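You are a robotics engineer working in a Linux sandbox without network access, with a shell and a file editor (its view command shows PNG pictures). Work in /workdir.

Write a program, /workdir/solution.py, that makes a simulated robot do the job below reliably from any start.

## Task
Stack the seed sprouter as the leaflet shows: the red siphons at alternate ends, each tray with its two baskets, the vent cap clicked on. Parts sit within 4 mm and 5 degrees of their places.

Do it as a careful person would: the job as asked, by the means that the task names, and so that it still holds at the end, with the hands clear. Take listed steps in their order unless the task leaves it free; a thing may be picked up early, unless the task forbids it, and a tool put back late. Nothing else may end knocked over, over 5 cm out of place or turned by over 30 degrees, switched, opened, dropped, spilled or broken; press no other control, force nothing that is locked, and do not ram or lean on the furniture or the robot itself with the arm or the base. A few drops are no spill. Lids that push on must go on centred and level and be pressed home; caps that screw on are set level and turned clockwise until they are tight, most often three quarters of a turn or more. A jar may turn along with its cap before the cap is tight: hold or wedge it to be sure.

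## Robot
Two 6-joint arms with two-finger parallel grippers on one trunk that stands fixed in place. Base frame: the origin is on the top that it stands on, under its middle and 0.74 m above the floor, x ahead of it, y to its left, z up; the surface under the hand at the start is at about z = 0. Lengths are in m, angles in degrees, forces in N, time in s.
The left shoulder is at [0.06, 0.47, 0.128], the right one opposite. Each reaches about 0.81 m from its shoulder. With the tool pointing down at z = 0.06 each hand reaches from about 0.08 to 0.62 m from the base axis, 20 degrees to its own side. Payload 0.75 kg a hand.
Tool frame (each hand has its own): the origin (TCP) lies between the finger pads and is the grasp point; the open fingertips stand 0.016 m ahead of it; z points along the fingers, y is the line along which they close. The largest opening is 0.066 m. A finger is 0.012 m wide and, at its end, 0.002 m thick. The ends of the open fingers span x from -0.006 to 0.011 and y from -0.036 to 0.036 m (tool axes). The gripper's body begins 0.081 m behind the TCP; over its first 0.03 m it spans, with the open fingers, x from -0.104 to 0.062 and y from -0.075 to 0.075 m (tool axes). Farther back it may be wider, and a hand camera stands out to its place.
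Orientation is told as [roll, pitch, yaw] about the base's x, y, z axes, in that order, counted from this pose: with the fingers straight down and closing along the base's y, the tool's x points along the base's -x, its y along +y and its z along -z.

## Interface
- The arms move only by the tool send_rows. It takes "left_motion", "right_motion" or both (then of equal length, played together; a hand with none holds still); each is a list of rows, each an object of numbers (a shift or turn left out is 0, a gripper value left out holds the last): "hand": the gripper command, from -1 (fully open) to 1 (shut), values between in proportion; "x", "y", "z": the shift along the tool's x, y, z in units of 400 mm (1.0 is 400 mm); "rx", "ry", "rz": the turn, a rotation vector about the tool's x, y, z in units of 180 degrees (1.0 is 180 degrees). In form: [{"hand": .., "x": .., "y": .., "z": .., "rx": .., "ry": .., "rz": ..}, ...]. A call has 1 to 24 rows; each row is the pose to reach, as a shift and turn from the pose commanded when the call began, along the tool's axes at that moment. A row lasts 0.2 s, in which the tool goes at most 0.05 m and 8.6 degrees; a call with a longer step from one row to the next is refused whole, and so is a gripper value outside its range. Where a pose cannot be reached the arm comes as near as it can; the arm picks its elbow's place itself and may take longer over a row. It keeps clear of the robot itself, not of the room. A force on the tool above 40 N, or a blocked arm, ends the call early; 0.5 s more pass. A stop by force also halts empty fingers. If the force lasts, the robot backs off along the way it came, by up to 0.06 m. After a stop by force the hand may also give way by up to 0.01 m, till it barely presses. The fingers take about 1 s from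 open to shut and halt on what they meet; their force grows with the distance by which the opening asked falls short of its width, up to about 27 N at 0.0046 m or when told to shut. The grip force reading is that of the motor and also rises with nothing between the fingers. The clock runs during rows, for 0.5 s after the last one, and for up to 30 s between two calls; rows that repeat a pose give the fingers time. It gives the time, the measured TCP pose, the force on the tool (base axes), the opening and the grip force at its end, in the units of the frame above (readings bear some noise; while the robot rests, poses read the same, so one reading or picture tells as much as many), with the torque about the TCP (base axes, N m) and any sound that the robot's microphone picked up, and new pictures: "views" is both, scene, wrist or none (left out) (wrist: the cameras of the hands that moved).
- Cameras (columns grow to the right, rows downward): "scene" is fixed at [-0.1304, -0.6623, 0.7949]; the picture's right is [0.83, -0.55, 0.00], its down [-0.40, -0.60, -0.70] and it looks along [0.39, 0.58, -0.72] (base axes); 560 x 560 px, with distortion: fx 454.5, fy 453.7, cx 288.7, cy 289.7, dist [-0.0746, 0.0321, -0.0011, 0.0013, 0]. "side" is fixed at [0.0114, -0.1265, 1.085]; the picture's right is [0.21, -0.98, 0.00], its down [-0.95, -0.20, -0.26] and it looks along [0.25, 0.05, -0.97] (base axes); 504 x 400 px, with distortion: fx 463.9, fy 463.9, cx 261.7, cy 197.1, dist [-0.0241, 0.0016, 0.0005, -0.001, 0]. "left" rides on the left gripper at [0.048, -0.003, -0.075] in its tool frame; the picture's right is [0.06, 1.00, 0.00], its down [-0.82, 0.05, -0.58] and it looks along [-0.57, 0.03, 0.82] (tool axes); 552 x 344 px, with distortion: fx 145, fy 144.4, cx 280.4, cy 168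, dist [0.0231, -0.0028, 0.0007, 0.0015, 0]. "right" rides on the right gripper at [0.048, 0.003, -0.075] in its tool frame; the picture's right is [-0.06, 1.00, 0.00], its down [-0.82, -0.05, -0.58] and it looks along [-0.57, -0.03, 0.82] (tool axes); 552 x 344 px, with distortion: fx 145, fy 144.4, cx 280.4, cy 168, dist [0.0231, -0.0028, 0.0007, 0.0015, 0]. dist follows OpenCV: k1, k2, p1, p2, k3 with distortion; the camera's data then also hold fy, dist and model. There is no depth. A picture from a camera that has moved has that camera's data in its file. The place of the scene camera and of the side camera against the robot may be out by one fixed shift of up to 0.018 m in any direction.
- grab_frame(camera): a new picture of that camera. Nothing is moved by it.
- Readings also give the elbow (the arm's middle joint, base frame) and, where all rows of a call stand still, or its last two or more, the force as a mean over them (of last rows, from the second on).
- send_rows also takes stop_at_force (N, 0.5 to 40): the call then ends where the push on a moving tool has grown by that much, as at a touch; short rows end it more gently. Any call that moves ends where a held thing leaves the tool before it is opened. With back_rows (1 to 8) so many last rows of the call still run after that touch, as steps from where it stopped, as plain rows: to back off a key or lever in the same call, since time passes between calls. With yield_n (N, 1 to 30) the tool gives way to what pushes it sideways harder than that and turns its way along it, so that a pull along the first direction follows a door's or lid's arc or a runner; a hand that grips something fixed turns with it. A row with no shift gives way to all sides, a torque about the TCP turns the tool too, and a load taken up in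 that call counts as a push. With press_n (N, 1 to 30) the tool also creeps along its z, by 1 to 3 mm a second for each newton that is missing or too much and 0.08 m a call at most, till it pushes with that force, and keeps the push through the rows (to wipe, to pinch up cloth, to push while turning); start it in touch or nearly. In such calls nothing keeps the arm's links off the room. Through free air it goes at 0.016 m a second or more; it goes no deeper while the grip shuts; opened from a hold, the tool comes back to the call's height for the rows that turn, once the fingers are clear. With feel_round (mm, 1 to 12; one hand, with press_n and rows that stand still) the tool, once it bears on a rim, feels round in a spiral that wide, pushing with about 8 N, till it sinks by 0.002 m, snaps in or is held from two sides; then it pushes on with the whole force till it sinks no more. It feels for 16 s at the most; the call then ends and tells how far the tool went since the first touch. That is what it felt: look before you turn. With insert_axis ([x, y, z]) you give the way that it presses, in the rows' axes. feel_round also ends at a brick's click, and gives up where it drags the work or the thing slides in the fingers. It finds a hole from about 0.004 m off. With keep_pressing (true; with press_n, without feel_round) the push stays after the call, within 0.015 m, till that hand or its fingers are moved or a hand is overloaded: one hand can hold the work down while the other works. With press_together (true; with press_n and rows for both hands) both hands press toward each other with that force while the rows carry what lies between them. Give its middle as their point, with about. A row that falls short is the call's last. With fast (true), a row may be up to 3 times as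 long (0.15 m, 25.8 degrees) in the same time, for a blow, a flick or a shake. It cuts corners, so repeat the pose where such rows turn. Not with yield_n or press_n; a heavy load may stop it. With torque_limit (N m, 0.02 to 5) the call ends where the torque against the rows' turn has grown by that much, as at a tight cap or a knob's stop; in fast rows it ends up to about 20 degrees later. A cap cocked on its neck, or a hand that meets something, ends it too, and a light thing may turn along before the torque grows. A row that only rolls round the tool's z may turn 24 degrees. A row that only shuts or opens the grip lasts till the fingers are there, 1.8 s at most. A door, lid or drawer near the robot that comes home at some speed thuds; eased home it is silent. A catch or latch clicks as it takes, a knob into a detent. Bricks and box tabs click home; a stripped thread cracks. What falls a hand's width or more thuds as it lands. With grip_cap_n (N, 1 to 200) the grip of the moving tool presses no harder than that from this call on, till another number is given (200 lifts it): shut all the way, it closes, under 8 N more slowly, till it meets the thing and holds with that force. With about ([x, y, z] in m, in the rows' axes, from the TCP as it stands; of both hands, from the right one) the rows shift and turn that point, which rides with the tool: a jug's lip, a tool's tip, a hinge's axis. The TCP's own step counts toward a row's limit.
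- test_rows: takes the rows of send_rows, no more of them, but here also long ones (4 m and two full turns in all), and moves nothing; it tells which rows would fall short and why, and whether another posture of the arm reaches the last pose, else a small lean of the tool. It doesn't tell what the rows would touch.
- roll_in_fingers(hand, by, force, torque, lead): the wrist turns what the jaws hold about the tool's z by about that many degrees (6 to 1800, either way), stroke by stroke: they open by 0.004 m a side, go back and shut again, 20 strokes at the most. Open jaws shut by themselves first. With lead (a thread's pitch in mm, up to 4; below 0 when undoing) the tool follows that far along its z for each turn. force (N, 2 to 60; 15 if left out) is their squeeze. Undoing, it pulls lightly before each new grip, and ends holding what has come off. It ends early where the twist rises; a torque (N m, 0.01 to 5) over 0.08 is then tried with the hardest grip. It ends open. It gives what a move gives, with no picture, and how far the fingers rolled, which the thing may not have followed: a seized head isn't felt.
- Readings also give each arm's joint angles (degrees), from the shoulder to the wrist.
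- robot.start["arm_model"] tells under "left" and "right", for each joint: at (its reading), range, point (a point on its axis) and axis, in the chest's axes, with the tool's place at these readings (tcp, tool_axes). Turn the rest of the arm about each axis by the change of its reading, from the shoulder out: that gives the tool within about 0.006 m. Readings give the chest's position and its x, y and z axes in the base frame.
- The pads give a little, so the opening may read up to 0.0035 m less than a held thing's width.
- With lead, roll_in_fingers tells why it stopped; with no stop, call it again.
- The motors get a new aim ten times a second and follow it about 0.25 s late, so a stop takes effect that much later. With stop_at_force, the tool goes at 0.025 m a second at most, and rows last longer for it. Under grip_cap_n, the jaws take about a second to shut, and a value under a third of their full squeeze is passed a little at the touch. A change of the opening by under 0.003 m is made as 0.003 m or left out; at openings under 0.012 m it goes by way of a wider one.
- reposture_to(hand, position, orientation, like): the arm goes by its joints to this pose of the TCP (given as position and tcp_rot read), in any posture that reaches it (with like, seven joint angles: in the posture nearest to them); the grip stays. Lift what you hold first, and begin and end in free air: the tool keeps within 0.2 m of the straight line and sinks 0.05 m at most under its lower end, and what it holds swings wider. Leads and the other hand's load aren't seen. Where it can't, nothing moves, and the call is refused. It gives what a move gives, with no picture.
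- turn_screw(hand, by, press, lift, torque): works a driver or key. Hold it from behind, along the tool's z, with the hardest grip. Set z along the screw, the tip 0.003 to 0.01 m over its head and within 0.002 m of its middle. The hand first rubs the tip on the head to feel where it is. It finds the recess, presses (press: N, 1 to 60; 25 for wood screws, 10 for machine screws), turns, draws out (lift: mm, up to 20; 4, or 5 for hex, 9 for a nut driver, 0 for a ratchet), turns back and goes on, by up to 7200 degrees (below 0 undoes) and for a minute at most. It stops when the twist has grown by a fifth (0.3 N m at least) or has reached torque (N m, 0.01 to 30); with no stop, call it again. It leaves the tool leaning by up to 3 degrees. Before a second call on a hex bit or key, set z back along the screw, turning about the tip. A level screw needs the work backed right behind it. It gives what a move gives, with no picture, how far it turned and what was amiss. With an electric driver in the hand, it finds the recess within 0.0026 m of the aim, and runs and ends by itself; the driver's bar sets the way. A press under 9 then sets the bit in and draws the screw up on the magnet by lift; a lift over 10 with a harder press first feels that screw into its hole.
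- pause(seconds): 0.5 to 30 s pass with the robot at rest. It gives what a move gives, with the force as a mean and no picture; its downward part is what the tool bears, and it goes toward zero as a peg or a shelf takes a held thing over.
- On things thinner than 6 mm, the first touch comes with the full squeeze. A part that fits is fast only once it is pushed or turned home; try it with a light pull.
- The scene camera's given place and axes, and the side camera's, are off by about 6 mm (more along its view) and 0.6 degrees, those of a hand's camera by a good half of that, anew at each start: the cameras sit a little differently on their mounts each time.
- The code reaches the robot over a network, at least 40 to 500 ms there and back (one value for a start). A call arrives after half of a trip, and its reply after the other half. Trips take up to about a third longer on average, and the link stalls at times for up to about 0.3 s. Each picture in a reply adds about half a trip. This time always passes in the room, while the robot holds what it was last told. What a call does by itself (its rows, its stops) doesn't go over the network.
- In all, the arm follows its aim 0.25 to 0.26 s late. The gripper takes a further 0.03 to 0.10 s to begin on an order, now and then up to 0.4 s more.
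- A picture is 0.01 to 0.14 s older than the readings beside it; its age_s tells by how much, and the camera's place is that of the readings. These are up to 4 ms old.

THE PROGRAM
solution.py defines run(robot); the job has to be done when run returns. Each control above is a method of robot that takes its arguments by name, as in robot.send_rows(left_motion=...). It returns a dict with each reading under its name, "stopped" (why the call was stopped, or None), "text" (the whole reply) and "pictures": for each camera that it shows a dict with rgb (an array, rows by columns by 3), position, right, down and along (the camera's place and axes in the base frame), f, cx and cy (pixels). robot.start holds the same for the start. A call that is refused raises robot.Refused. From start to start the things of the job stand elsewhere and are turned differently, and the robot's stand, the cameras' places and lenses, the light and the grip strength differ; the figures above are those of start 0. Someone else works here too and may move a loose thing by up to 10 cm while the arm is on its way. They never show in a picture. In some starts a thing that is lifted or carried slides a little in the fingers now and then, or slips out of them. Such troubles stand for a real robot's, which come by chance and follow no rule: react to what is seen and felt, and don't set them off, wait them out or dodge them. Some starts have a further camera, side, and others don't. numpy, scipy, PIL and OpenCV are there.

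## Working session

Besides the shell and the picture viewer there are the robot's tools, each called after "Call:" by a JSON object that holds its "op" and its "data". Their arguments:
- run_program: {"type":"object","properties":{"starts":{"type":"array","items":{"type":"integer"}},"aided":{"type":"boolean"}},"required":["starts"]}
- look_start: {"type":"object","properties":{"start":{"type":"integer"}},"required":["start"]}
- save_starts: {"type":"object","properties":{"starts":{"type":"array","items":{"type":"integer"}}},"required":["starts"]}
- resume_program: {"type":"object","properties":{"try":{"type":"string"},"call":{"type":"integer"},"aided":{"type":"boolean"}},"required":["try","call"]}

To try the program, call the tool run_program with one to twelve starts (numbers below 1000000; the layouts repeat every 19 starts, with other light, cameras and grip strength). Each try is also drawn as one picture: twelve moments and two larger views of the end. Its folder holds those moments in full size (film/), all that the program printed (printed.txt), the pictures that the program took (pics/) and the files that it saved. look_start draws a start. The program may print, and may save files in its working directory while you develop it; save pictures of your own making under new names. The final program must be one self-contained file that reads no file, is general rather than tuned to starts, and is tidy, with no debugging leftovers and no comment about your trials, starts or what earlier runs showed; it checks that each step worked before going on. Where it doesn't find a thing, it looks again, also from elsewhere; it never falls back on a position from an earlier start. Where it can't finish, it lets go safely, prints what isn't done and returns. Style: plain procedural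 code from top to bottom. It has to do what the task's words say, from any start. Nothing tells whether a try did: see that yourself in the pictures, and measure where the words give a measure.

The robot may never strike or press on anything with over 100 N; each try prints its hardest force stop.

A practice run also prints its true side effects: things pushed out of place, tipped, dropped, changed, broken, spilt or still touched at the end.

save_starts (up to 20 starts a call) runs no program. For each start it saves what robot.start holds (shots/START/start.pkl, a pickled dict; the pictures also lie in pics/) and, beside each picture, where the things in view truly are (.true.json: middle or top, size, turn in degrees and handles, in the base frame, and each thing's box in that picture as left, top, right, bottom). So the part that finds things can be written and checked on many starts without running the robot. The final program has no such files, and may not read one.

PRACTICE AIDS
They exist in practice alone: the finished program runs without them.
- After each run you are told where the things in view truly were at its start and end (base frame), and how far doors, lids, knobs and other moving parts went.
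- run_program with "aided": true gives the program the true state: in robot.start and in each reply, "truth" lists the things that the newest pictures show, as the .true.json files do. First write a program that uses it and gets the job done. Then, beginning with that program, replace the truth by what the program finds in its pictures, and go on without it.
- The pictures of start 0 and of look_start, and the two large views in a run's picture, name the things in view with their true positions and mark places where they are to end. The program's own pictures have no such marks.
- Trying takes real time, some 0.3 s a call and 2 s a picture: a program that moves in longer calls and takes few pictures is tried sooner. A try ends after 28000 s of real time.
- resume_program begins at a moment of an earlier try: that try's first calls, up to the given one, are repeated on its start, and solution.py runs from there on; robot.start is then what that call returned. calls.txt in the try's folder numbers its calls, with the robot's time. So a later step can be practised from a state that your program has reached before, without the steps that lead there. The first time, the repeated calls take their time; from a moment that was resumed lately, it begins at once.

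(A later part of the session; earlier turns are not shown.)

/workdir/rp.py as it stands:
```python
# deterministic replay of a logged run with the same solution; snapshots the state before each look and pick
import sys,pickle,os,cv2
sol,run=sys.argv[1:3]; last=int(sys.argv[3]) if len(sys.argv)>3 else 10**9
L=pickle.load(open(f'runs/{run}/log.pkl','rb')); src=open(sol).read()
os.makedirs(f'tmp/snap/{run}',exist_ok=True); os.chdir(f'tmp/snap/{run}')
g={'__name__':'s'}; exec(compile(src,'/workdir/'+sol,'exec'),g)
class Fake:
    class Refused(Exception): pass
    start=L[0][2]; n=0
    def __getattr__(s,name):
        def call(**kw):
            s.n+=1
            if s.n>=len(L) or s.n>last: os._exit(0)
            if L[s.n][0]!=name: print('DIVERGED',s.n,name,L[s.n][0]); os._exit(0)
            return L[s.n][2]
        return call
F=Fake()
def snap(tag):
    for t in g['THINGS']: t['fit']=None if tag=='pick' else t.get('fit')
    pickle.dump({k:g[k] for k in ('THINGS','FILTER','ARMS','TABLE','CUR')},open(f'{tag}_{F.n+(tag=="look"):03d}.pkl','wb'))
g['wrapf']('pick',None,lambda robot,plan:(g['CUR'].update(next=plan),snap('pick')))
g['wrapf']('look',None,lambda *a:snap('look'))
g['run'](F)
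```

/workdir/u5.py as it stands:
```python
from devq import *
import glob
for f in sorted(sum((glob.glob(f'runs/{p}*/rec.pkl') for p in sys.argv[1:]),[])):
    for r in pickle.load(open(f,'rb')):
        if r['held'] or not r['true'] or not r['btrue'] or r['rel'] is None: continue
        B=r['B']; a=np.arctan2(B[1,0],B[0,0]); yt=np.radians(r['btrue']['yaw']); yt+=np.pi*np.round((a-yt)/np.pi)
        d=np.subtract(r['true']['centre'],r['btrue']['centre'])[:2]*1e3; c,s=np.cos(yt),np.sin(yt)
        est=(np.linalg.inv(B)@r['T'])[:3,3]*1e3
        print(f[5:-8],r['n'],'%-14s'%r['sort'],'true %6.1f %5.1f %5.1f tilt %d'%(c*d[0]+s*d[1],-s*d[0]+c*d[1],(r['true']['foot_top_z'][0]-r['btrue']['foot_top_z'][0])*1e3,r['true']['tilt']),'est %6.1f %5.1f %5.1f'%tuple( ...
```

```bash
cd /workdir && for s in 0 5 17 1; do echo "== $s"; grep -E "PRINT|FOUND|!!|CRASH|detour|END|pressed" runs/015_start$s/dbg.txt | cut -c1-330; echo "lowers: $(grep -c LOWER runs/015_start$s/dbg.txt) slid: $(grep -c SLID runs/015_start$s/dbg.txt)"; done; awk '/^PICK lid/{p=1} p' runs/015_start17/dbg.txt | cut -c1-210 | head -90
```

```text
== 0
PRINT 359 the purple basket is not where it was; trying again
   FOUND purple basket [[0.413, -0.177, 0.0]]
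   detour 28
   detour 47
   !! call 553 send_rows ['heard: snap']
   pressed 554 True rel[ -0.3  -0.1  -0.3 | -0.2   0.1   0.0] [([-3.7, -9.5, 1.9], None), ([-3.6, -10.5, 5.8], None), ([-4.0, -9.8, 9.5], 'snap'), ([-3.5, -10.1, -0.9], None)]
PRINT 560 The sprouter is stacked.
END t 974.4 calls 560 cpu 155.089140672
lowers: 20 slid: 9
== 5
PRINT 279 the siphon is not where it was; trying again
   FOUND siphon [[0.122, -0.039, 0.0]]
PRINT 512 the lid does not go home; trying again
   detour 25
   detour 40
   !! call 586 send_rows ['heard: snap']
   pressed 587 True rel[  0.8   0.3  -0.7 |  0.0  -0.3   0.3] [([1.2, 2.1, 8.1], None), ([-7.0, -9.9, 4.7], None), ([-5.7, -8.9, 9.6], 'snap'), ([-4.7, -5.7, 1.1], None)]
PRINT 593 The sprouter is stacked.
END t 1114.6 calls 593 cpu 201.742649626
lowers: 23 slid: 12
== 17
   FOUND lid [[0.371, -0.194, 0.0]]
PRINT 427 the lid is not where it was; trying again
   FOUND lid [[0.382, -0.193, 0.0]]
PRINT 432 the lid is not where it was; trying again
PRINT 638 the lid does not go home; trying again
   !! call 725 send_rows ['heard: snap']
   pressed 726 True rel[  1.9   1.1   0.4 |  0.4  -0.1   0.5] [([-3.8, 7.2, -0.3], None), ([-4.9, 11.2, 4.1], None), ([-3.0, 7.1, 13.3], 'snap'), ([-2.5, 8.7, 4.1], None)]
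PRINT 732 The sprouter is stacked.
END t 1087.6 calls 732 cpu 174.736004011
lowers: 33 slid: 22
== 1
   detour 34
PRINT 329 the right arm does not reach; trying again
   detour 41
   detour 24
   detour 43
   !! call 495 send_rows ['heard: snap']
   pressed 496 True rel[  0.4  -0.4  -0.4 |  0.3  -0.1  -0.2] [([-2.8, 5.6, 2.0], None), ([-5.2, 10.6, 5.2], None), ([-5.7, 12.6, 8.7], 'snap'), ([-2.9, 3.7, 7.3], None)]
PRINT 503 The sprouter is stacked.
END t 898.2 calls 503 cpu 264.047640364
lowers: 16 slid: 5
PICK lid [0.307, -0.21, 0.0] right 120 -16 cost 1.3 call 423 t 689.8
   look 427 thing 0.00/0.76 base -   TRUE [0.367, -0.19] yaw -100.0 tilt 0 z [0.0, 0.027]
   FOUND lid [[0.371, -0.194, 0.0]]
PRINT 427 the lid is not where it was; trying again
PICK lid [0.368, -0.194, 0.0] right 0 -16 cost 1.3 call 429 t 703.3
   look 432 thing 0.02/0.80 base -   TRUE [0.383, -0.186] yaw -100.0 tilt 0 z [0.0, 0.027]
   FOUND lid [[0.382, -0.193, 0.0]]
PRINT 432 the lid is not where it was; trying again
PICK lid [0.384, -0.191, -0.0] right 0 -16 cost 1.3 call 434 t 712.8
   look 437 thing 0.78/0.80 base -   TRUE [0.383, -0.186] yaw -100.0 tilt 0 z [0.0, 0.027]
   look 439 thing 0.95/0.55 base -   TRUE [0.383, -0.186] yaw -100.0 tilt 0 z [0.0, 0.027]
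   settle 2 [ -1.1   0.9   0.5 | -0.1  -0.1   0.2] -> [  0.2  -0.5   0.5 | -0.3  -0.3   0.0]
   grip 20.8
   look 444 thing 0.97/0.38 base -   TRUE [0.382, -0.186] yaw -100.0 tilt 0 z [0.0, 0.028]
   look 446 thing 0.99/0.39 base -  d[ -0.2  -0.1  -0.0 | -0.0   0.1   0.1] TRUE [0.382, -0.186] yaw -100.0 tilt 0 z [0.06, 0.087]
  PLACE on tray call 446
   look 449 thing 0.97/0.39 base - rel[ 31.3   0.4  49.9 |  0.1  -1.0  -0.3] SLID[  1.4  -0.6  -3.2 | -0.1  -0.8  -0.2] TRUE [0.286, -0.004] yaw 95.0 tilt 1 z [0.218, 0.248]
  LOWER nudge [0. 0. 0.]
   look 451 thing 0.97/0.39 base - rel[ -1.1   0.1  12.8 |  0.2   0.1  -0.2] d[  0.2  -0.0  -0.2 |  0.2   0.1  -0.0] TRUE [0.283, 0.029] yaw 95.0 tilt 1 z [0.181, 0.211]
   settle 4 [ -0.4  -1.8  -0.8 |  0.6  -0.2   0.2] -> [ -0.6   0.6   1.3 | -0.2  -0.7  -0.0]
   dip 456 rel[  0.4   0.6   2.9 | -0.8   0.2  -0.0] lag 7.0 F [-3.2, -3.8, 4.4]
   look 457 thing 0.97/0.40 base - rel[  0.3   0.6   2.9 | -0.5   0.5  -0.1] d[  0.0  -0.0  -0.1 |  0.2   0.4  -0.0] TRUE [0.284, 0.027] yaw 95.0 tilt 2 z [0.17, 0.202]
   look 459 thing 0.97/0.40 base - rel[  1.5   0.8  16.2 | -0.4   0.7  -0.3] d[ -0.1   0.0  -0.0 |  0.2   0.5  -0.0] TRUE [0.284, 0.026] yaw 95.0 tilt 1 z [0.184, 0.215]
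  LOWER nudge [2. 0. 0.]
   look 461 thing 0.97/0.40 base - rel[  2.2   0.0   7.8 |  0.1   0.0   0.2] d[  0.0  -0.0  -0.0 |  0.1   0.0  -0.0] TRUE [0.284, 0.025] yaw 96.0 tilt 1 z [0.177, 0.205]
   settle 3 [ -0.4  -0.4   4.2 |  0.6  -0.3  -0.2] -> [ -0.1   0.1   1.3 |  0.0  -0.2  -0.1]
   dip 465 rel[  2.1   0.3   1.9 | -0.4  -0.1  -0.1] lag 5.9 F [-5.0, -10.5, 0.3]
   look 466 thing 0.97/0.40 base - rel[  2.1   0.3   1.9 | -0.4   0.1  -0.1] d[ -0.1   0.0  -0.0 |  0.0   0.2  -0.0] TRUE [0.284, 0.025] yaw 95.0 tilt 1 z [0.17, 0.201]
   look 469 thing 0.96/0.72 base - rel[  0.8  -0.2   2.5 |  0.6  -1.2   0.0]  TRUE [0.284, 0.024] yaw 95.0 tilt 0 z [0.17, 0.197]
  DONE lid False
PICK lid [0.286, 0.017, 0.172] left 60 -8 cost 0.3 call 469 t 758.3
   look 474 thing 0.96/0.80 base -   TRUE [0.284, 0.024] yaw 95.0 tilt 0 z [0.17, 0.197]
   look 476 thing 0.91/0.76 base -   TRUE [0.284, 0.024] yaw 95.0 tilt 0 z [0.17, 0.197]
   settle 1 [  1.3   0.3   0.0 |  0.3  -0.3   0.3] -> [  0.6   0.1  -0.2 |  0.2  -0.0   0.3]
   grip 20.8
   look 480 thing 0.97/0.67 base -   TRUE [0.284, 0.023] yaw 95.0 tilt 0 z [0.17, 0.197]
   look 482 thing 0.94/0.67 base -  d[  0.2   0.0  -0.2 | -0.2   0.1   0.0] TRUE [0.283, 0.023] yaw 95.0 tilt 0 z [0.229, 0.257]
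  PLACE on tray call 482
   look 484 thing 0.93/0.67 base 1.00/0.31 rel[-17.4 -25.9  54.1 | -0.0   0.2   0.2] d[  0.0   0.0  -0.1 | -0.1   0.0   0.0] TRUE [0.257, 0.038] yaw 95.0 tilt 0 z [0.221, 0.249]
  LOWER nudge [0. 0. 0.]
   look 486 thing 0.94/0.67 base 1.00/0.32 rel[ -0.6  -2.3  12.0 | -0.2   0.1   0.2] d[  0.0  -0.0  -0.1 | -0.1   0.0   0.0] TRUE [0.282, 0.024] yaw 95.0 tilt 0 z [0.179, 0.207]
   settle 3 [  2.1   0.2  -0.1 | -0.8  -0.5  -0.2] -> [  0.1   0.3  -0.9 |  0.2   0.1   0.1]
   dip 490 rel[  0.6  -0.3   2.0 | -0.1  -0.1  -0.2] lag 6.0 F [-2.3, 7.4, 4.6]
   look 491 thing 0.94/0.67 base - rel[  0.5  -0.3   1.9 | -0.1  -0.0  -0.1] d[ -0.0   0.0  -0.1 |  0.0   0.1   0.0] TRUE [0.284, 0.023] yaw 95.0 tilt 0 z [0.17, 0.197]
   look 494 thing 0.96/0.76 base - rel[  1.1  -0.6   2.7 |  1.3   0.2  -0.1]  TRUE [0.284, 0.023] yaw 95.0 tilt 0 z [0.17, 0.197]
  DONE lid False
PICK lid [0.285, 0.016, 0.172] left 60 -8 cost 0.3 call 494 t 798.6
   look 497 thing 0.95/0.80 base -   TRUE [0.284, 0.023] yaw 95.0 tilt 0 z [0.17, 0.197]
   look 499 thing 0.96/0.77 base -   TRUE [0.284, 0.023] yaw 95.0 tilt 0 z [0.17, 0.197]
   grip 20.8
   look 502 thing 0.91/0.67 base -   TRUE [0.284, 0.021] yaw 95.0 tilt 0 z [0.17, 0.197]
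   look 504 thing 0.98/0.67 base -  d[  0.1  -0.0  -0.0 | -0.2   0.1   0.0] TRUE [0.284, 0.021] yaw 95.0 tilt 0 z [0.23, 0.257]
  PLACE on tray call 504
   look 506 thing 0.99/0.67 base 1.00/0.33 rel[-17.1 -25.0  55.0 | -0.1   0.2   0.1] d[  0.0  -0.0  -0.0 | -0.1   0.0   0.0] TRUE [0.258, 0.036] yaw 95.0 tilt 1 z [0.222, 0.251]
  LOWER nudge [0. 0. 0.]
   look 508 thing 0.99/0.67 base - rel[  0.1  -0.4  11.3 | -0.3  -0.0   0.1] d[  0.0   0.0   0.0 | -0.0   0.0   0.0] TRUE [0.284, 0.021] yaw 95.0 tilt 1 z [0.178, 0.207]
   settle 4 [  0.1   0.8   0.6 | -0.7  -0.6  -0.1] -> [  0.3   0.2   0.0 |  0.0   0.2   0.2]
   dip 513 rel[ -0.1   0.1   2.0 |  0.1   0.4  -0.3] lag 6.0 F [-4.4, 10.9, 2.9]
   look 514 thing 0.99/0.67 base 1.00/0.32 rel[  0.0  -0.3   1.9 |  0.1   0.4  -0.1] d[  0.0   0.0  -0.0 |  0.0   0.0   0.1] TRUE [0.284, 0.021] yaw 95.0 tilt 0 z [0.17, 0.197]
   look 517 thing 0.93/0.77 base - rel[  0.8  -0.8   2.6 |  1.2   0.4  -0.0]  TRUE [0.284, 0.021] yaw 95.0 tilt 0 z [0.17, 0.197]
  DONE lid False
PICK lid [0.284, 0.014, 0.172] left 60 -8 cost 0.3 call 517 t 823.5
   look 520 thing 0.96/0.79 base -   TRUE [0.284, 0.021] yaw 95.0 tilt 0 z [0.17, 0.197]
   look 522 thing 0.89/0.76 base -   TRUE [0.284, 0.021] yaw 95.0 tilt 0 z [0.17, 0.197]
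   grip 20.8
   look 525 thing 0.96/0.68 base -   TRUE [0.284, 0.02] yaw 95.0 tilt 0 z [0.17, 0.198]
   look 527 thing 0.89/0.67 base -  d[  0.2   0.0  -0.1 | -0.2   0.1  -0.0] TRUE [0.283, 0.02] yaw 95.0 tilt 0 z [0.229, 0.257]
  PLACE on tray call 527
   look 529 thing 0.92/0.67 base 1.00/0.33 rel[-15.5 -25.1  53.8 | -0.1   0.4   0.3] d[  0.0  -0.0  -0.0 | -0.1   0.0   0.0] TRUE [0.259, 0.034] yaw 95.0 tilt 1 z [0.221, 0.249]
  LOWER nudge [0. 0. 0.]
   look 531 thing 0.91/0.68 base - rel[  0.1  -1.0  10.5 | -0.4   0.2   0.3] d[  0.0  -0.0  -0.0 | -0.1   0.0   0.0] TRUE [0.284, 0.02] yaw 95.0 tilt 1 z [0.178, 0.206]
   settle 7 [  0.7   0.8   1.4 | -0.9  -0.7  -0.3] -> [ -0.5   0.1  -1.6 |  0.4   0.0   0.1]
   dip 539 rel[  0.6   1.2   5.4 |  0.0  -0.1  -0.2] lag 9.4 F [-5.8, 14.5, 3.9]
   look 540 thing 0.93/0.67 base - rel[  0.6   1.8   5.3 |  1.6   0.1   0.3] SLID[ -0.0   0.6  -0.1 |  1.6   0.2   0.5] TRUE [0.286, 0.02] yaw 95.0 tilt 2 z [0.172, 0.202]
   look 542 thing 0.95/0.66 base - rel[  1.6   1.7  16.8 |  1.8  -0.3   0.0] d[  0.0   0.0  -0.0 |  0.1   0.1   0.0] TRUE [0.286, 0.019] yaw 95.0 tilt 2 z [0.183, 0.214]
  LOWER nudge [ 0.08 -1.2   0.  ]
   look 544 thing 0.97/0.67 base 0.87/0.33 rel[  1.9  -2.2  10.7 |  0.2  -0.4   0.0] d[  0.0  -0.0  -0.1 | -0.0   0.0   0.0] TRUE [0.283, 0.019] yaw 95.0 tilt 1 z [0.178, 0.207]
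   settle 2 [  0.6   2.6   1.2 | -0.4  -0.1  -0.0] -> [  0.4  -0.1   0.7 | -0.0   0.1  -0.2]
   dip 547 rel[  0.5  -1.0   1.3 |  0.0   0.4   0.2] lag 5.3 F [-5.6, 13.0, 0.9]
   look 548 thing 0.94/0.66 base 1.00/0.33 rel[  1.3  -1.0   1.4 |  0.0   0.4   0.1] d[ -0.0  -0.0   0.1 |  0.0  -0.0   0.0] TRUE [0.284, 0.02] yaw 95.0 tilt 0 z [0.17, 0.197]
   look 551 thing 0.97/0.77 base 1.00/0.49 rel[ -0.3  -1.4   2.3 |  1.2   0.4   0.1]  TRUE [0.284, 0.021] yaw 95.0 tilt 0 z [0.17, 0.197]
  DONE lid False
PICK lid [0.285, 0.014, 0.172] left 60 -8 cost 0.4 call 551 t 860.2
   look 554 thing 0.96/0.79 base -   TRUE [0.284, 0.021] yaw 95.0 tilt 0 z [0.17, 0.197]
   look 556 thing 0.92/0.76 base -   TRUE [0.284, 0.021] yaw 95.0 tilt 0 z [0.17, 0.197]
   settle 1 [ -0.4   1.3  -0.9 | -0.0   0.1   0.0] -> [ -0.4   1.1  -0.9 | -0.0   0.1  -0.1]
   grip 20.8
   look 560 thing 0.94/0.69 base -   TRUE [0.284, 0.02] yaw 95.0 tilt 0 z [0.17, 0.198]
   look 562 thing 0.91/0.68 base -  d[ -0.0  -0.0   0.0 | -0.0   0.1   0.0] TRUE [0.284, 0.02] yaw 95.0 tilt 0 z [0.229, 0.258]
  PLACE on tray call 562
```

View /workdir/runs/015_start1/film.png

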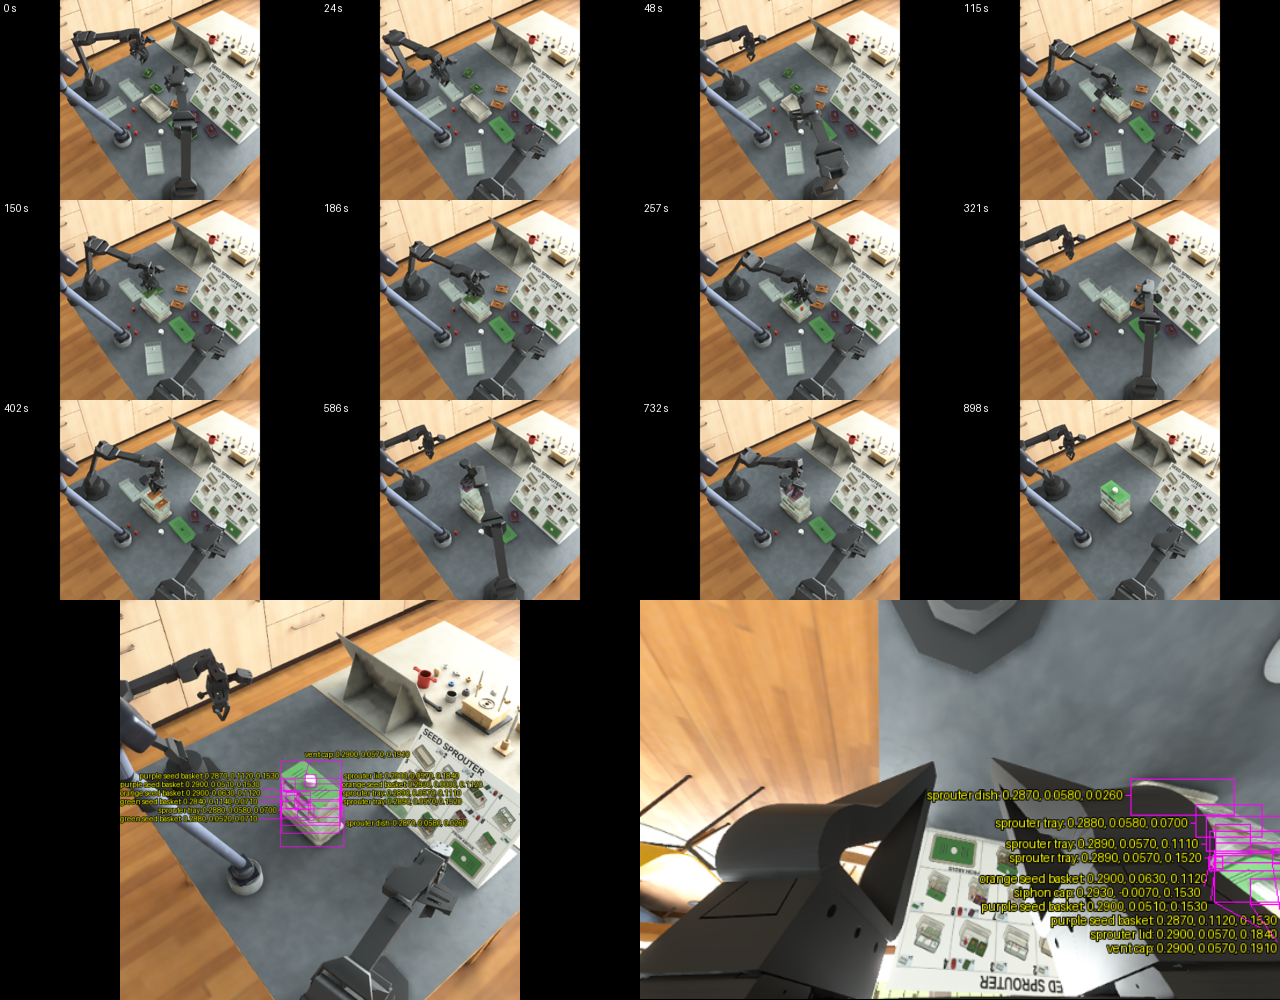

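```bash
cd /workdir && export OMP_NUM_THREADS=1 && grep -B4 -A10 "PRINT 279" runs/015_start5/dbg.txt | cut -c1-200; grep -B8 -A8 "PRINT 329" runs/015_start1/dbg.txt | cut -c1-200; python u5.py 015 | cut -c5-150 | grep -v "17 [456].. lid"; (python rp.py tmp/sol015.py 015_start0 >/dev/null &  python rp.py tmp/sol015.py 015_start17 >/dev/null & wait)
```

```text
   look 274 thing 0.86/0.74 base 1.00/0.36 rel[ -2.2   0.3  -1.7 |  0.7   0.0  -0.4]  TRUE [0.328, -0.021] yaw 92.0 tilt 0 z [0.097, 0.127]
  DONE orange basket True
PICK siphon [0.236, 0.05, 0.0] right 0 24 cost 5.5 call 274 t 537.7
   look 279 thing 0.00/1.00 base -   TRUE [0.177, -0.011] yaw 52.0 tilt 0 z [0.0, 0.029]
PRINT 279 the siphon is not where it was; trying again
PICK siphon [0.176, -0.006, 0.0] left 0 0 cost 1.4 call 281 t 569.0
   look 287 thing 1.00/1.00 base -   TRUE [0.177, -0.011] yaw 52.0 tilt 0 z [0.0, 0.029]
   look 289 thing 0.91/1.00 base -   TRUE [0.177, -0.011] yaw 52.0 tilt 0 z [0.0, 0.029]
   grip 17.8
   look 292 thing 1.00/0.37 base -   TRUE [0.176, -0.01] yaw 52.0 tilt 0 z [0.0, 0.029]
   look 294 thing 0.94/0.38 base -  d[  0.5   0.0  -0.1 |  0.3  -0.1   0.0] TRUE [0.178, -0.012] yaw 52.0 tilt 0 z [0.061, 0.09]
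  PLACE on tray call 294
   look 296 thing 0.90/0.39 base 0.61/0.28 rel[  1.7  -0.7  62.8 | -0.5   0.3   0.2] d[ -0.3  -0.2  -0.1 | -0.2   0.1   0.0] TRUE [0.326, 0.039] yaw 98.0 tilt 1 z [0.158, 0.187]
  LOWER nudge [0. 0. 0.]
   look 298 thing 0.90/0.38 base 0.54/0.33 rel[ -1.4   0.3  22.7 | -0.2   0.1   0.0] d[ -0.2  -0.1  -0.1 | -0.1  -0.0  -0.0] TRUE [0.324, 0.037] yaw 98.0 tilt 0 z [0.118, 0.148]
   settle 1 [  0.6   0.5   0.6 | -0.3  -0.2   0.0] -> [  0.1  -0.1   0.8 | -0.4  -0.2   0.0]
   grip 21.0
   look 322 thing 0.38/0.68 base -   TRUE [0.449, -0.284] yaw -17.0 tilt 0 z [0.0, 0.03]
   look 324 thing 0.46/0.70 base -  d[  0.0  -0.0   0.0 |  0.0   0.0   0.0] TRUE [0.451, -0.283] yaw -17.0 tilt 0 z [0.061, 0.091]
  PLACE on tray call 324
   look 327 thing 0.60/0.69 base 1.00/0.17 rel[  2.9  -5.1  58.4 |  0.5   3.3  -0.8] SLID[ -1.8   1.4  -0.2 |  0.6   3.6  -0.9] TRUE [0.28, 0.11] yaw 93.0 tilt 1 z [0.195, 0.226]
  LOWER nudge [0. 0. 0.]
   look 329 thing 0.66/0.68 base 1.00/0.17 rel[  8.0  -4.7  41.4 | -0.2  -0.3   0.0] d[ -0.3   0.1  -0.2 | -0.1   0.1  -0.1] TRUE [0.28, 0.105] yaw 94.0 tilt 4 z [0.177, 0.212]
PRINT 329 the right arm does not reach; trying again
  PLACE on table call 331
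   look 333 thing 0.56/0.69 base - rel[  1.4  -2.5  58.4 |  0.3  -0.3   0.2] d[  0.0  -0.0  -0.0 | -0.0  -0.0  -0.0] TRUE [0.096, 0.178] yaw 94.0 tilt 4 z [0.056, 0.091]
  LOWER nudge [0. 0. 0.]
   look 335 thing 0.51/0.70 base - rel[  0.9   0.5   4.3 |  0.2  -0.5   0.1] d[  0.0  -0.0  -0.0 | -0.0  -0.0  -0.0] TRUE [0.099, 0.178] yaw 94.0 tilt 4 z [0.002, 0.037]
   settle 4 [ -0.5   2.1   1.8 |  1.1   0.2  -0.1] -> [ -0.4  -0.1  -0.4 | -0.1  -0.2   0.1]
   dip 340 rel[ -0.5   0.4   1.8 | -0.0   0.4   0.1] lag 5.8 F [-0.1, -8.4, 4.5]
   look 341 thing 0.55/0.69 base - rel[ -0.5   0.4   1.8 | -0.0   0.4   0.1] d[  0.0  -0.0  -0.0 | -0.0  -0.0  -0.0] TRUE [0.098, 0.18] yaw 94.0 tilt 3 z [0.0, 0.034]
  DONE purple basket False
start0 67 tray           true    0.0   0.0  47.0 tilt 0 est    0.0  -0.6  46.2 [  0.0  -0.6  -0.8 |  1.1  -0.2   0.1] sup 1.0
start0 106 green basket   true  -56.0   0.0   9.0 tilt 0 est  -56.1  -0.0   6.4 [  0.4  -0.0  -2.6 | -1.5  -0.1   0.0] sup 1.0
start0 133 green basket   true    9.0  -0.0   9.0 tilt 0 est    9.4  -0.1   8.5 [ -2.4   0.1  -0.5 | -1.3   0.3   0.1] sup 0.88
start0 164 siphon         true   63.0   1.0   9.0 tilt 0 est   62.8   0.4   8.7 [  0.7  -0.4  -0.3 |  0.3  -0.1   0.1] sup 1.0
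start0 195 tray           true    0.0   1.0  41.0 tilt 0 est   -1.3   0.6  40.7 [  1.3  -0.6  -0.3 |  0.0   0.4   0.0] sup 0.97
start0 221 orange basket  true  -55.0  -0.0   9.0 tilt 0 est  -54.9  -0.3   7.3 [  1.6  -0.3  -1.7 |  2.6  -0.6   0.2] sup 0.97
start0 274 orange basket  true    7.0   0.0   9.0 tilt 0 est    7.0   0.9   9.7 [  0.0  -0.9   0.7 |  2.4  -0.3  -0.3] sup 0.89
start0 327 siphon         true   63.0  -1.0   9.0 tilt 0 est   64.1  -0.5   9.8 [  0.5  -0.6   0.8 |  0.4  -0.3   0.2] sup 0.9
start0 352 tray           true   -0.0   1.0  41.0 tilt 0 est   -2.1   0.2  41.6 [  2.1  -0.2   0.6 |  0.2   0.6   0.2] sup 1.0
start0 395 purple basket  true  -57.0   0.0   9.0 tilt 0 est  -57.3  -0.5   9.0 [  0.8   0.5  -0.0 | -3.1  -0.4   0.3] sup 0.96
start0 398 purple basket  true  -57.0   0.0   9.0 tilt 0 est  -57.4  -0.4   9.0 [  0.9   0.4  -0.0 | -3.1  -0.4   0.3] sup 0.01
start0 402 purple basket  true  -57.0   0.0   9.0 tilt 0 est  -57.3  -0.5   8.8 [  0.8   0.5  -0.2 | -3.1  -0.4   0.2] sup 0.93
start0 406 purple basket  true  -57.0   0.0   9.0 tilt 0 est  -57.6  -0.7   6.7 [  1.1   0.7  -2.3 | -2.1  -1.8   0.2] sup 0.7
start0 410 purple basket  true  -57.0   0.0   9.0 tilt 0 est  -57.9   0.1   9.7 [  1.4  -0.1   0.7 | -1.8  -2.3   0.1] sup 0.88
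start0 414 purple basket  true  -57.0   0.0   9.0 tilt 0 est  -57.9   0.1   9.6 [  1.4  -0.1   0.6 | -1.8  -2.2   0.1] sup None
start0 449 purple basket  true    6.0  -1.0   9.0 tilt 0 est    6.1  -1.9   9.0 [  0.9   1.9   0.0 | -1.3  -0.0   0.2] sup 0.95
start0 480 siphon         true   63.0  -1.0   9.0 tilt 0 est   62.9   0.1   8.8 [ -0.2   0.5  -0.2 |  1.2  -0.3  -0.6] sup 1.0
start0 525 lid            true   -1.0  -1.0  41.0 tilt 0 est   -2.1  -1.0  43.0 [ -2.1  -1.0   2.0 |  0.6  -0.5  -0.0] sup 0.99
start0 558 vent cap       true    0.0   0.0  10.0 tilt 0 est   -0.3   0.3   9.9 [  0.3  -0.3  -0.1 |  0.3  -0.6  -0.4] sup 1.0
start1 67 tray           true    0.1   1.0  47.0 tilt 0 est   -0.2   0.6  46.6 [ -0.2   0.6  -0.4 | -0.1   0.0  -0.1] sup 1.0
start1 94 green basket   true  -56.1  -1.1   9.0 tilt 0 est  -55.6  -0.5   7.8 [  0.9  -0.5  -1.2 | -1.2  -0.2   0.2] sup 1.0
start1 124 green basket   true    6.0  -0.3   9.0 tilt 0 est    5.9   0.3   6.7 [  1.1  -0.3  -2.3 |  2.9   0.3   0.2] sup 0.76
start1 147 siphon         true   63.1   0.7   9.0 tilt 0 est   63.0   0.6   8.4 [ -0.5   0.6  -0.6 |  0.3  -0.1   0.3] sup 1.0
start1 174 tray           true   -0.1  -1.0  41.0 tilt 0 est    0.6   0.2  40.2 [ -0.6  -0.2  -0.8 | -0.4   0.4   0.2] sup 0.94
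start1 207 orange basket  true  -57.2  -1.0   9.0 tilt 0 est  -57.7  -0.7   7.4 [  1.2   0.7  -1.6 |  5.0   0.3   0.2] sup 1.0
start1 241 orange basket  true    5.9  -1.3   9.0 tilt 0 est    6.2   0.1   8.4 [  0.8  -0.1  -0.6 |  2.1  -0.2  -0.1] sup 0.81
start1 275 siphon         true   64.1  -0.4   9.0 tilt 0 est   63.6  -0.4   9.6 [ -0.2   0.3   0.6 |  0.2  -0.3  -0.1] sup 1.0
start1 309 tray           true   -0.1  -1.0  41.0 tilt 0 est   -0.1  -1.0  41.3 [  0.1   1.0   0.3 |  0.1   0.3  -0.2] sup 1.0
start1 373 purple basket  true  -56.1  -0.1   9.0 tilt 0 est  -55.9   0.2   7.9 [  0.6   0.2  -1.1 | -1.6   0.2  -0.4] sup 1.0
start1 405 purple basket  true    6.0  -0.3   9.0 tilt 0 est    5.8   0.6   8.2 [  1.2  -0.6  -0.8 |  2.3  -0.2  -0.1] sup 0.85
start1 438 siphon         true   64.1   0.6   9.0 tilt 0 est   64.4   0.2   9.6 [ -0.9   0.0   0.6 |  0.2  -0.3   0.5] sup 1.0
start1 464 lid            true    0.1   1.0  41.0 tilt 0 est   -0.1  -0.4  43.2 [  0.1   0.4   2.2 | -0.2   0.3  -0.1] sup 0.74
start1 500 vent cap       true    0.0  -0.0  10.0 tilt 0 est    0.9  -1.4  10.2 [  1.1   1.2   0.2 | -0.2   0.3   0.0] sup 1.0
start17 62 tray           true   -1.0   0.1  47.0 tilt 0 est   -0.2   0.2  46.2 [ -0.2   0.2  -0.8 |  0.4   0.3  -0.2] sup 1.0
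start17 92 green basket   true  -56.1   0.9   9.0 tilt 0 est  -56.3  -0.4   8.6 [  0.2  -0.4  -0.4 |  0.1   0.4  -0.5] sup 0.94
start17 120 green basket   true    8.0  -0.7   9.0 tilt 0 est    7.2   2.8  10.1 [ -0.2  -2.8   1.1 |  0.7   0.4   0.2] sup 0.83
start17 153 siphon         true   63.2  -0.5   9.0 tilt 0 est   65.0   0.8   9.1 [  1.5   0.8   0.1 | -0.7  -0.6  -0.3] sup 1.0
start17 178 tray           true    0.1   1.0  41.0 tilt 0 est   -0.9   0.1  41.2 [  0.9  -0.1   0.2 |  0.1   0.3   0.1] sup 1.0
start17 213 orange basket  true  -57.3  -1.0   9.0 tilt 0 est  -57.4  -0.6   9.0 [  0.9   0.6   0.0 |  3.7  -0.7   0.3] sup 0.91
start17 247 orange basket  true    5.9  -1.5   9.0 tilt 0 est    6.4   0.3   7.4 [ -0.6   0.3  -1.6 | -3.7  -0.7  -0.0] sup 0.9
start17 275 siphon         true   63.2  -0.5   9.0 tilt 0 est   63.4  -0.3  10.2 [ -0.2   0.3   1.2 |  0.3  -1.2  -0.2] sup 1.0
start17 297 tray           true   -1.0   0.1  41.0 tilt 0 est   -1.3   0.2  41.8 [  1.3  -0.2   0.8 | -0.1   0.2  -0.1] sup 1.0
start17 328 purple basket  true  -57.1   1.0   9.0 tilt 0 est  -58.4  -0.1   7.8 [  1.9   0.1  -1.2 | -1.4  -0.1  -0.3] sup 0.83
start17 393 purple basket  true    6.9  -1.6   9.0 tilt 0 est    7.4  -2.1   9.3 [ -0.4   2.1   0.3 | -1.5   0.4   0.2] sup 0.94
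start17 423 siphon         true   63.3   0.5   9.0 tilt 0 est   63.7   0.5   8.1 [ -0.5   0.0  -0.9 |  0.3  -0.2  -0.2] sup 0.95
start17 730 vent cap       true    0.0  -0.0  10.0 tilt 0 est    1.6  -1.4  10.3 [  2.1   0.1   0.3 |  0.9   0.6   0.6] sup 1.0
start5 63 tray           true   -1.0   0.0  47.0 tilt 0 est   -0.1   0.5  46.1 [ -0.1   0.5  -0.9 |  0.3   0.3  -0.0] sup 1.0
start5 96 green basket   true  -56.0   2.0   9.0 tilt 0 est  -56.2  -0.1   8.2 [ -0.3   0.1  -0.8 | -0.7   0.7   0.0] sup 0.94
start5 124 green basket   true    7.1   1.8   9.0 tilt 0 est    7.4   0.1   7.0 [ -0.4  -0.1  -2.0 | -1.3   0.4   0.7] sup 0.95
start5 170 siphon         true   63.0  -0.2   9.0 tilt 0 est   62.4  -0.2   7.9 [  1.0  -0.4  -1.1 | -0.7  -0.7  -0.3] sup 0.95
start5 210 tray           true   -0.0  -1.0  41.0 tilt 0 est    1.2  -1.2  40.4 [ -1.2   1.2  -0.6 |  0.1   0.2   0.1] sup 1.0
start5 244 orange basket  true  -55.1  -1.1   9.0 tilt 0 est  -55.0   0.2   5.4 [ -1.5  -0.2  -3.6 | -0.9   0.2  -0.0] sup 1.0
start5 274 orange basket  true    6.0  -0.2   9.0 tilt 0 est    4.8   0.3   7.3 [ -2.2   0.3  -1.7 |  0.7   0.0  -0.4] sup 0.86
start5 310 siphon         true   64.0  -0.2   9.0 tilt 0 est   63.5   0.0   9.5 [  0.0   0.0   0.5 |  0.4  -0.2   0.2] sup 0.82
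start5 334 tray           true    0.0  -0.0  41.0 tilt 0 est    0.7   0.1  41.5 [ -0.7  -0.1   0.5 |  0.5   0.8  -0.0] sup 1.0
start5 373 purple basket  true  -56.0   1.0   9.0 tilt 0 est  -56.7   1.4   8.4 [  0.2  -1.4  -0.6 |  1.9  -1.1   0.0] sup 0.82
start5 420 purple basket  true    9.0  -0.3   9.0 tilt 0 est    8.5  -0.7   9.3 [ -1.5   0.7   0.3 | -1.2  -1.0  -0.1] sup 1.0
start5 424 purple basket  true    9.0  -0.3   9.0 tilt 0 est    8.5  -0.7   9.4 [ -1.5   0.7   0.4 | -1.2  -0.9  -0.1] sup 0.19
start5 428 purple basket  true    9.0  -0.3   9.0 tilt 0 est    8.6  -0.7   9.6 [ -1.6   0.7   0.6 | -0.6  -0.5  -0.5] sup 0.81
start5 455 siphon         true   64.0  -0.1   9.0 tilt 0 est   64.9  -0.3   8.4 [ -1.5  -0.0  -0.6 |  0.0  -0.2   0.4] sup 0.87
start5 561 lid            true    0.0   0.0  41.0 tilt 0 est   -1.1  -1.6  43.1 [ -1.1  -1.6   2.1 |  0.8  -0.3   0.0] sup 0.99
start5 591 vent cap       true    0.0   0.0  10.0 tilt 0 est   -0.4   0.9   9.3 [  0.4  -0.9  -0.7 |  0.7  -0.6   0.1] sup 1.0
```

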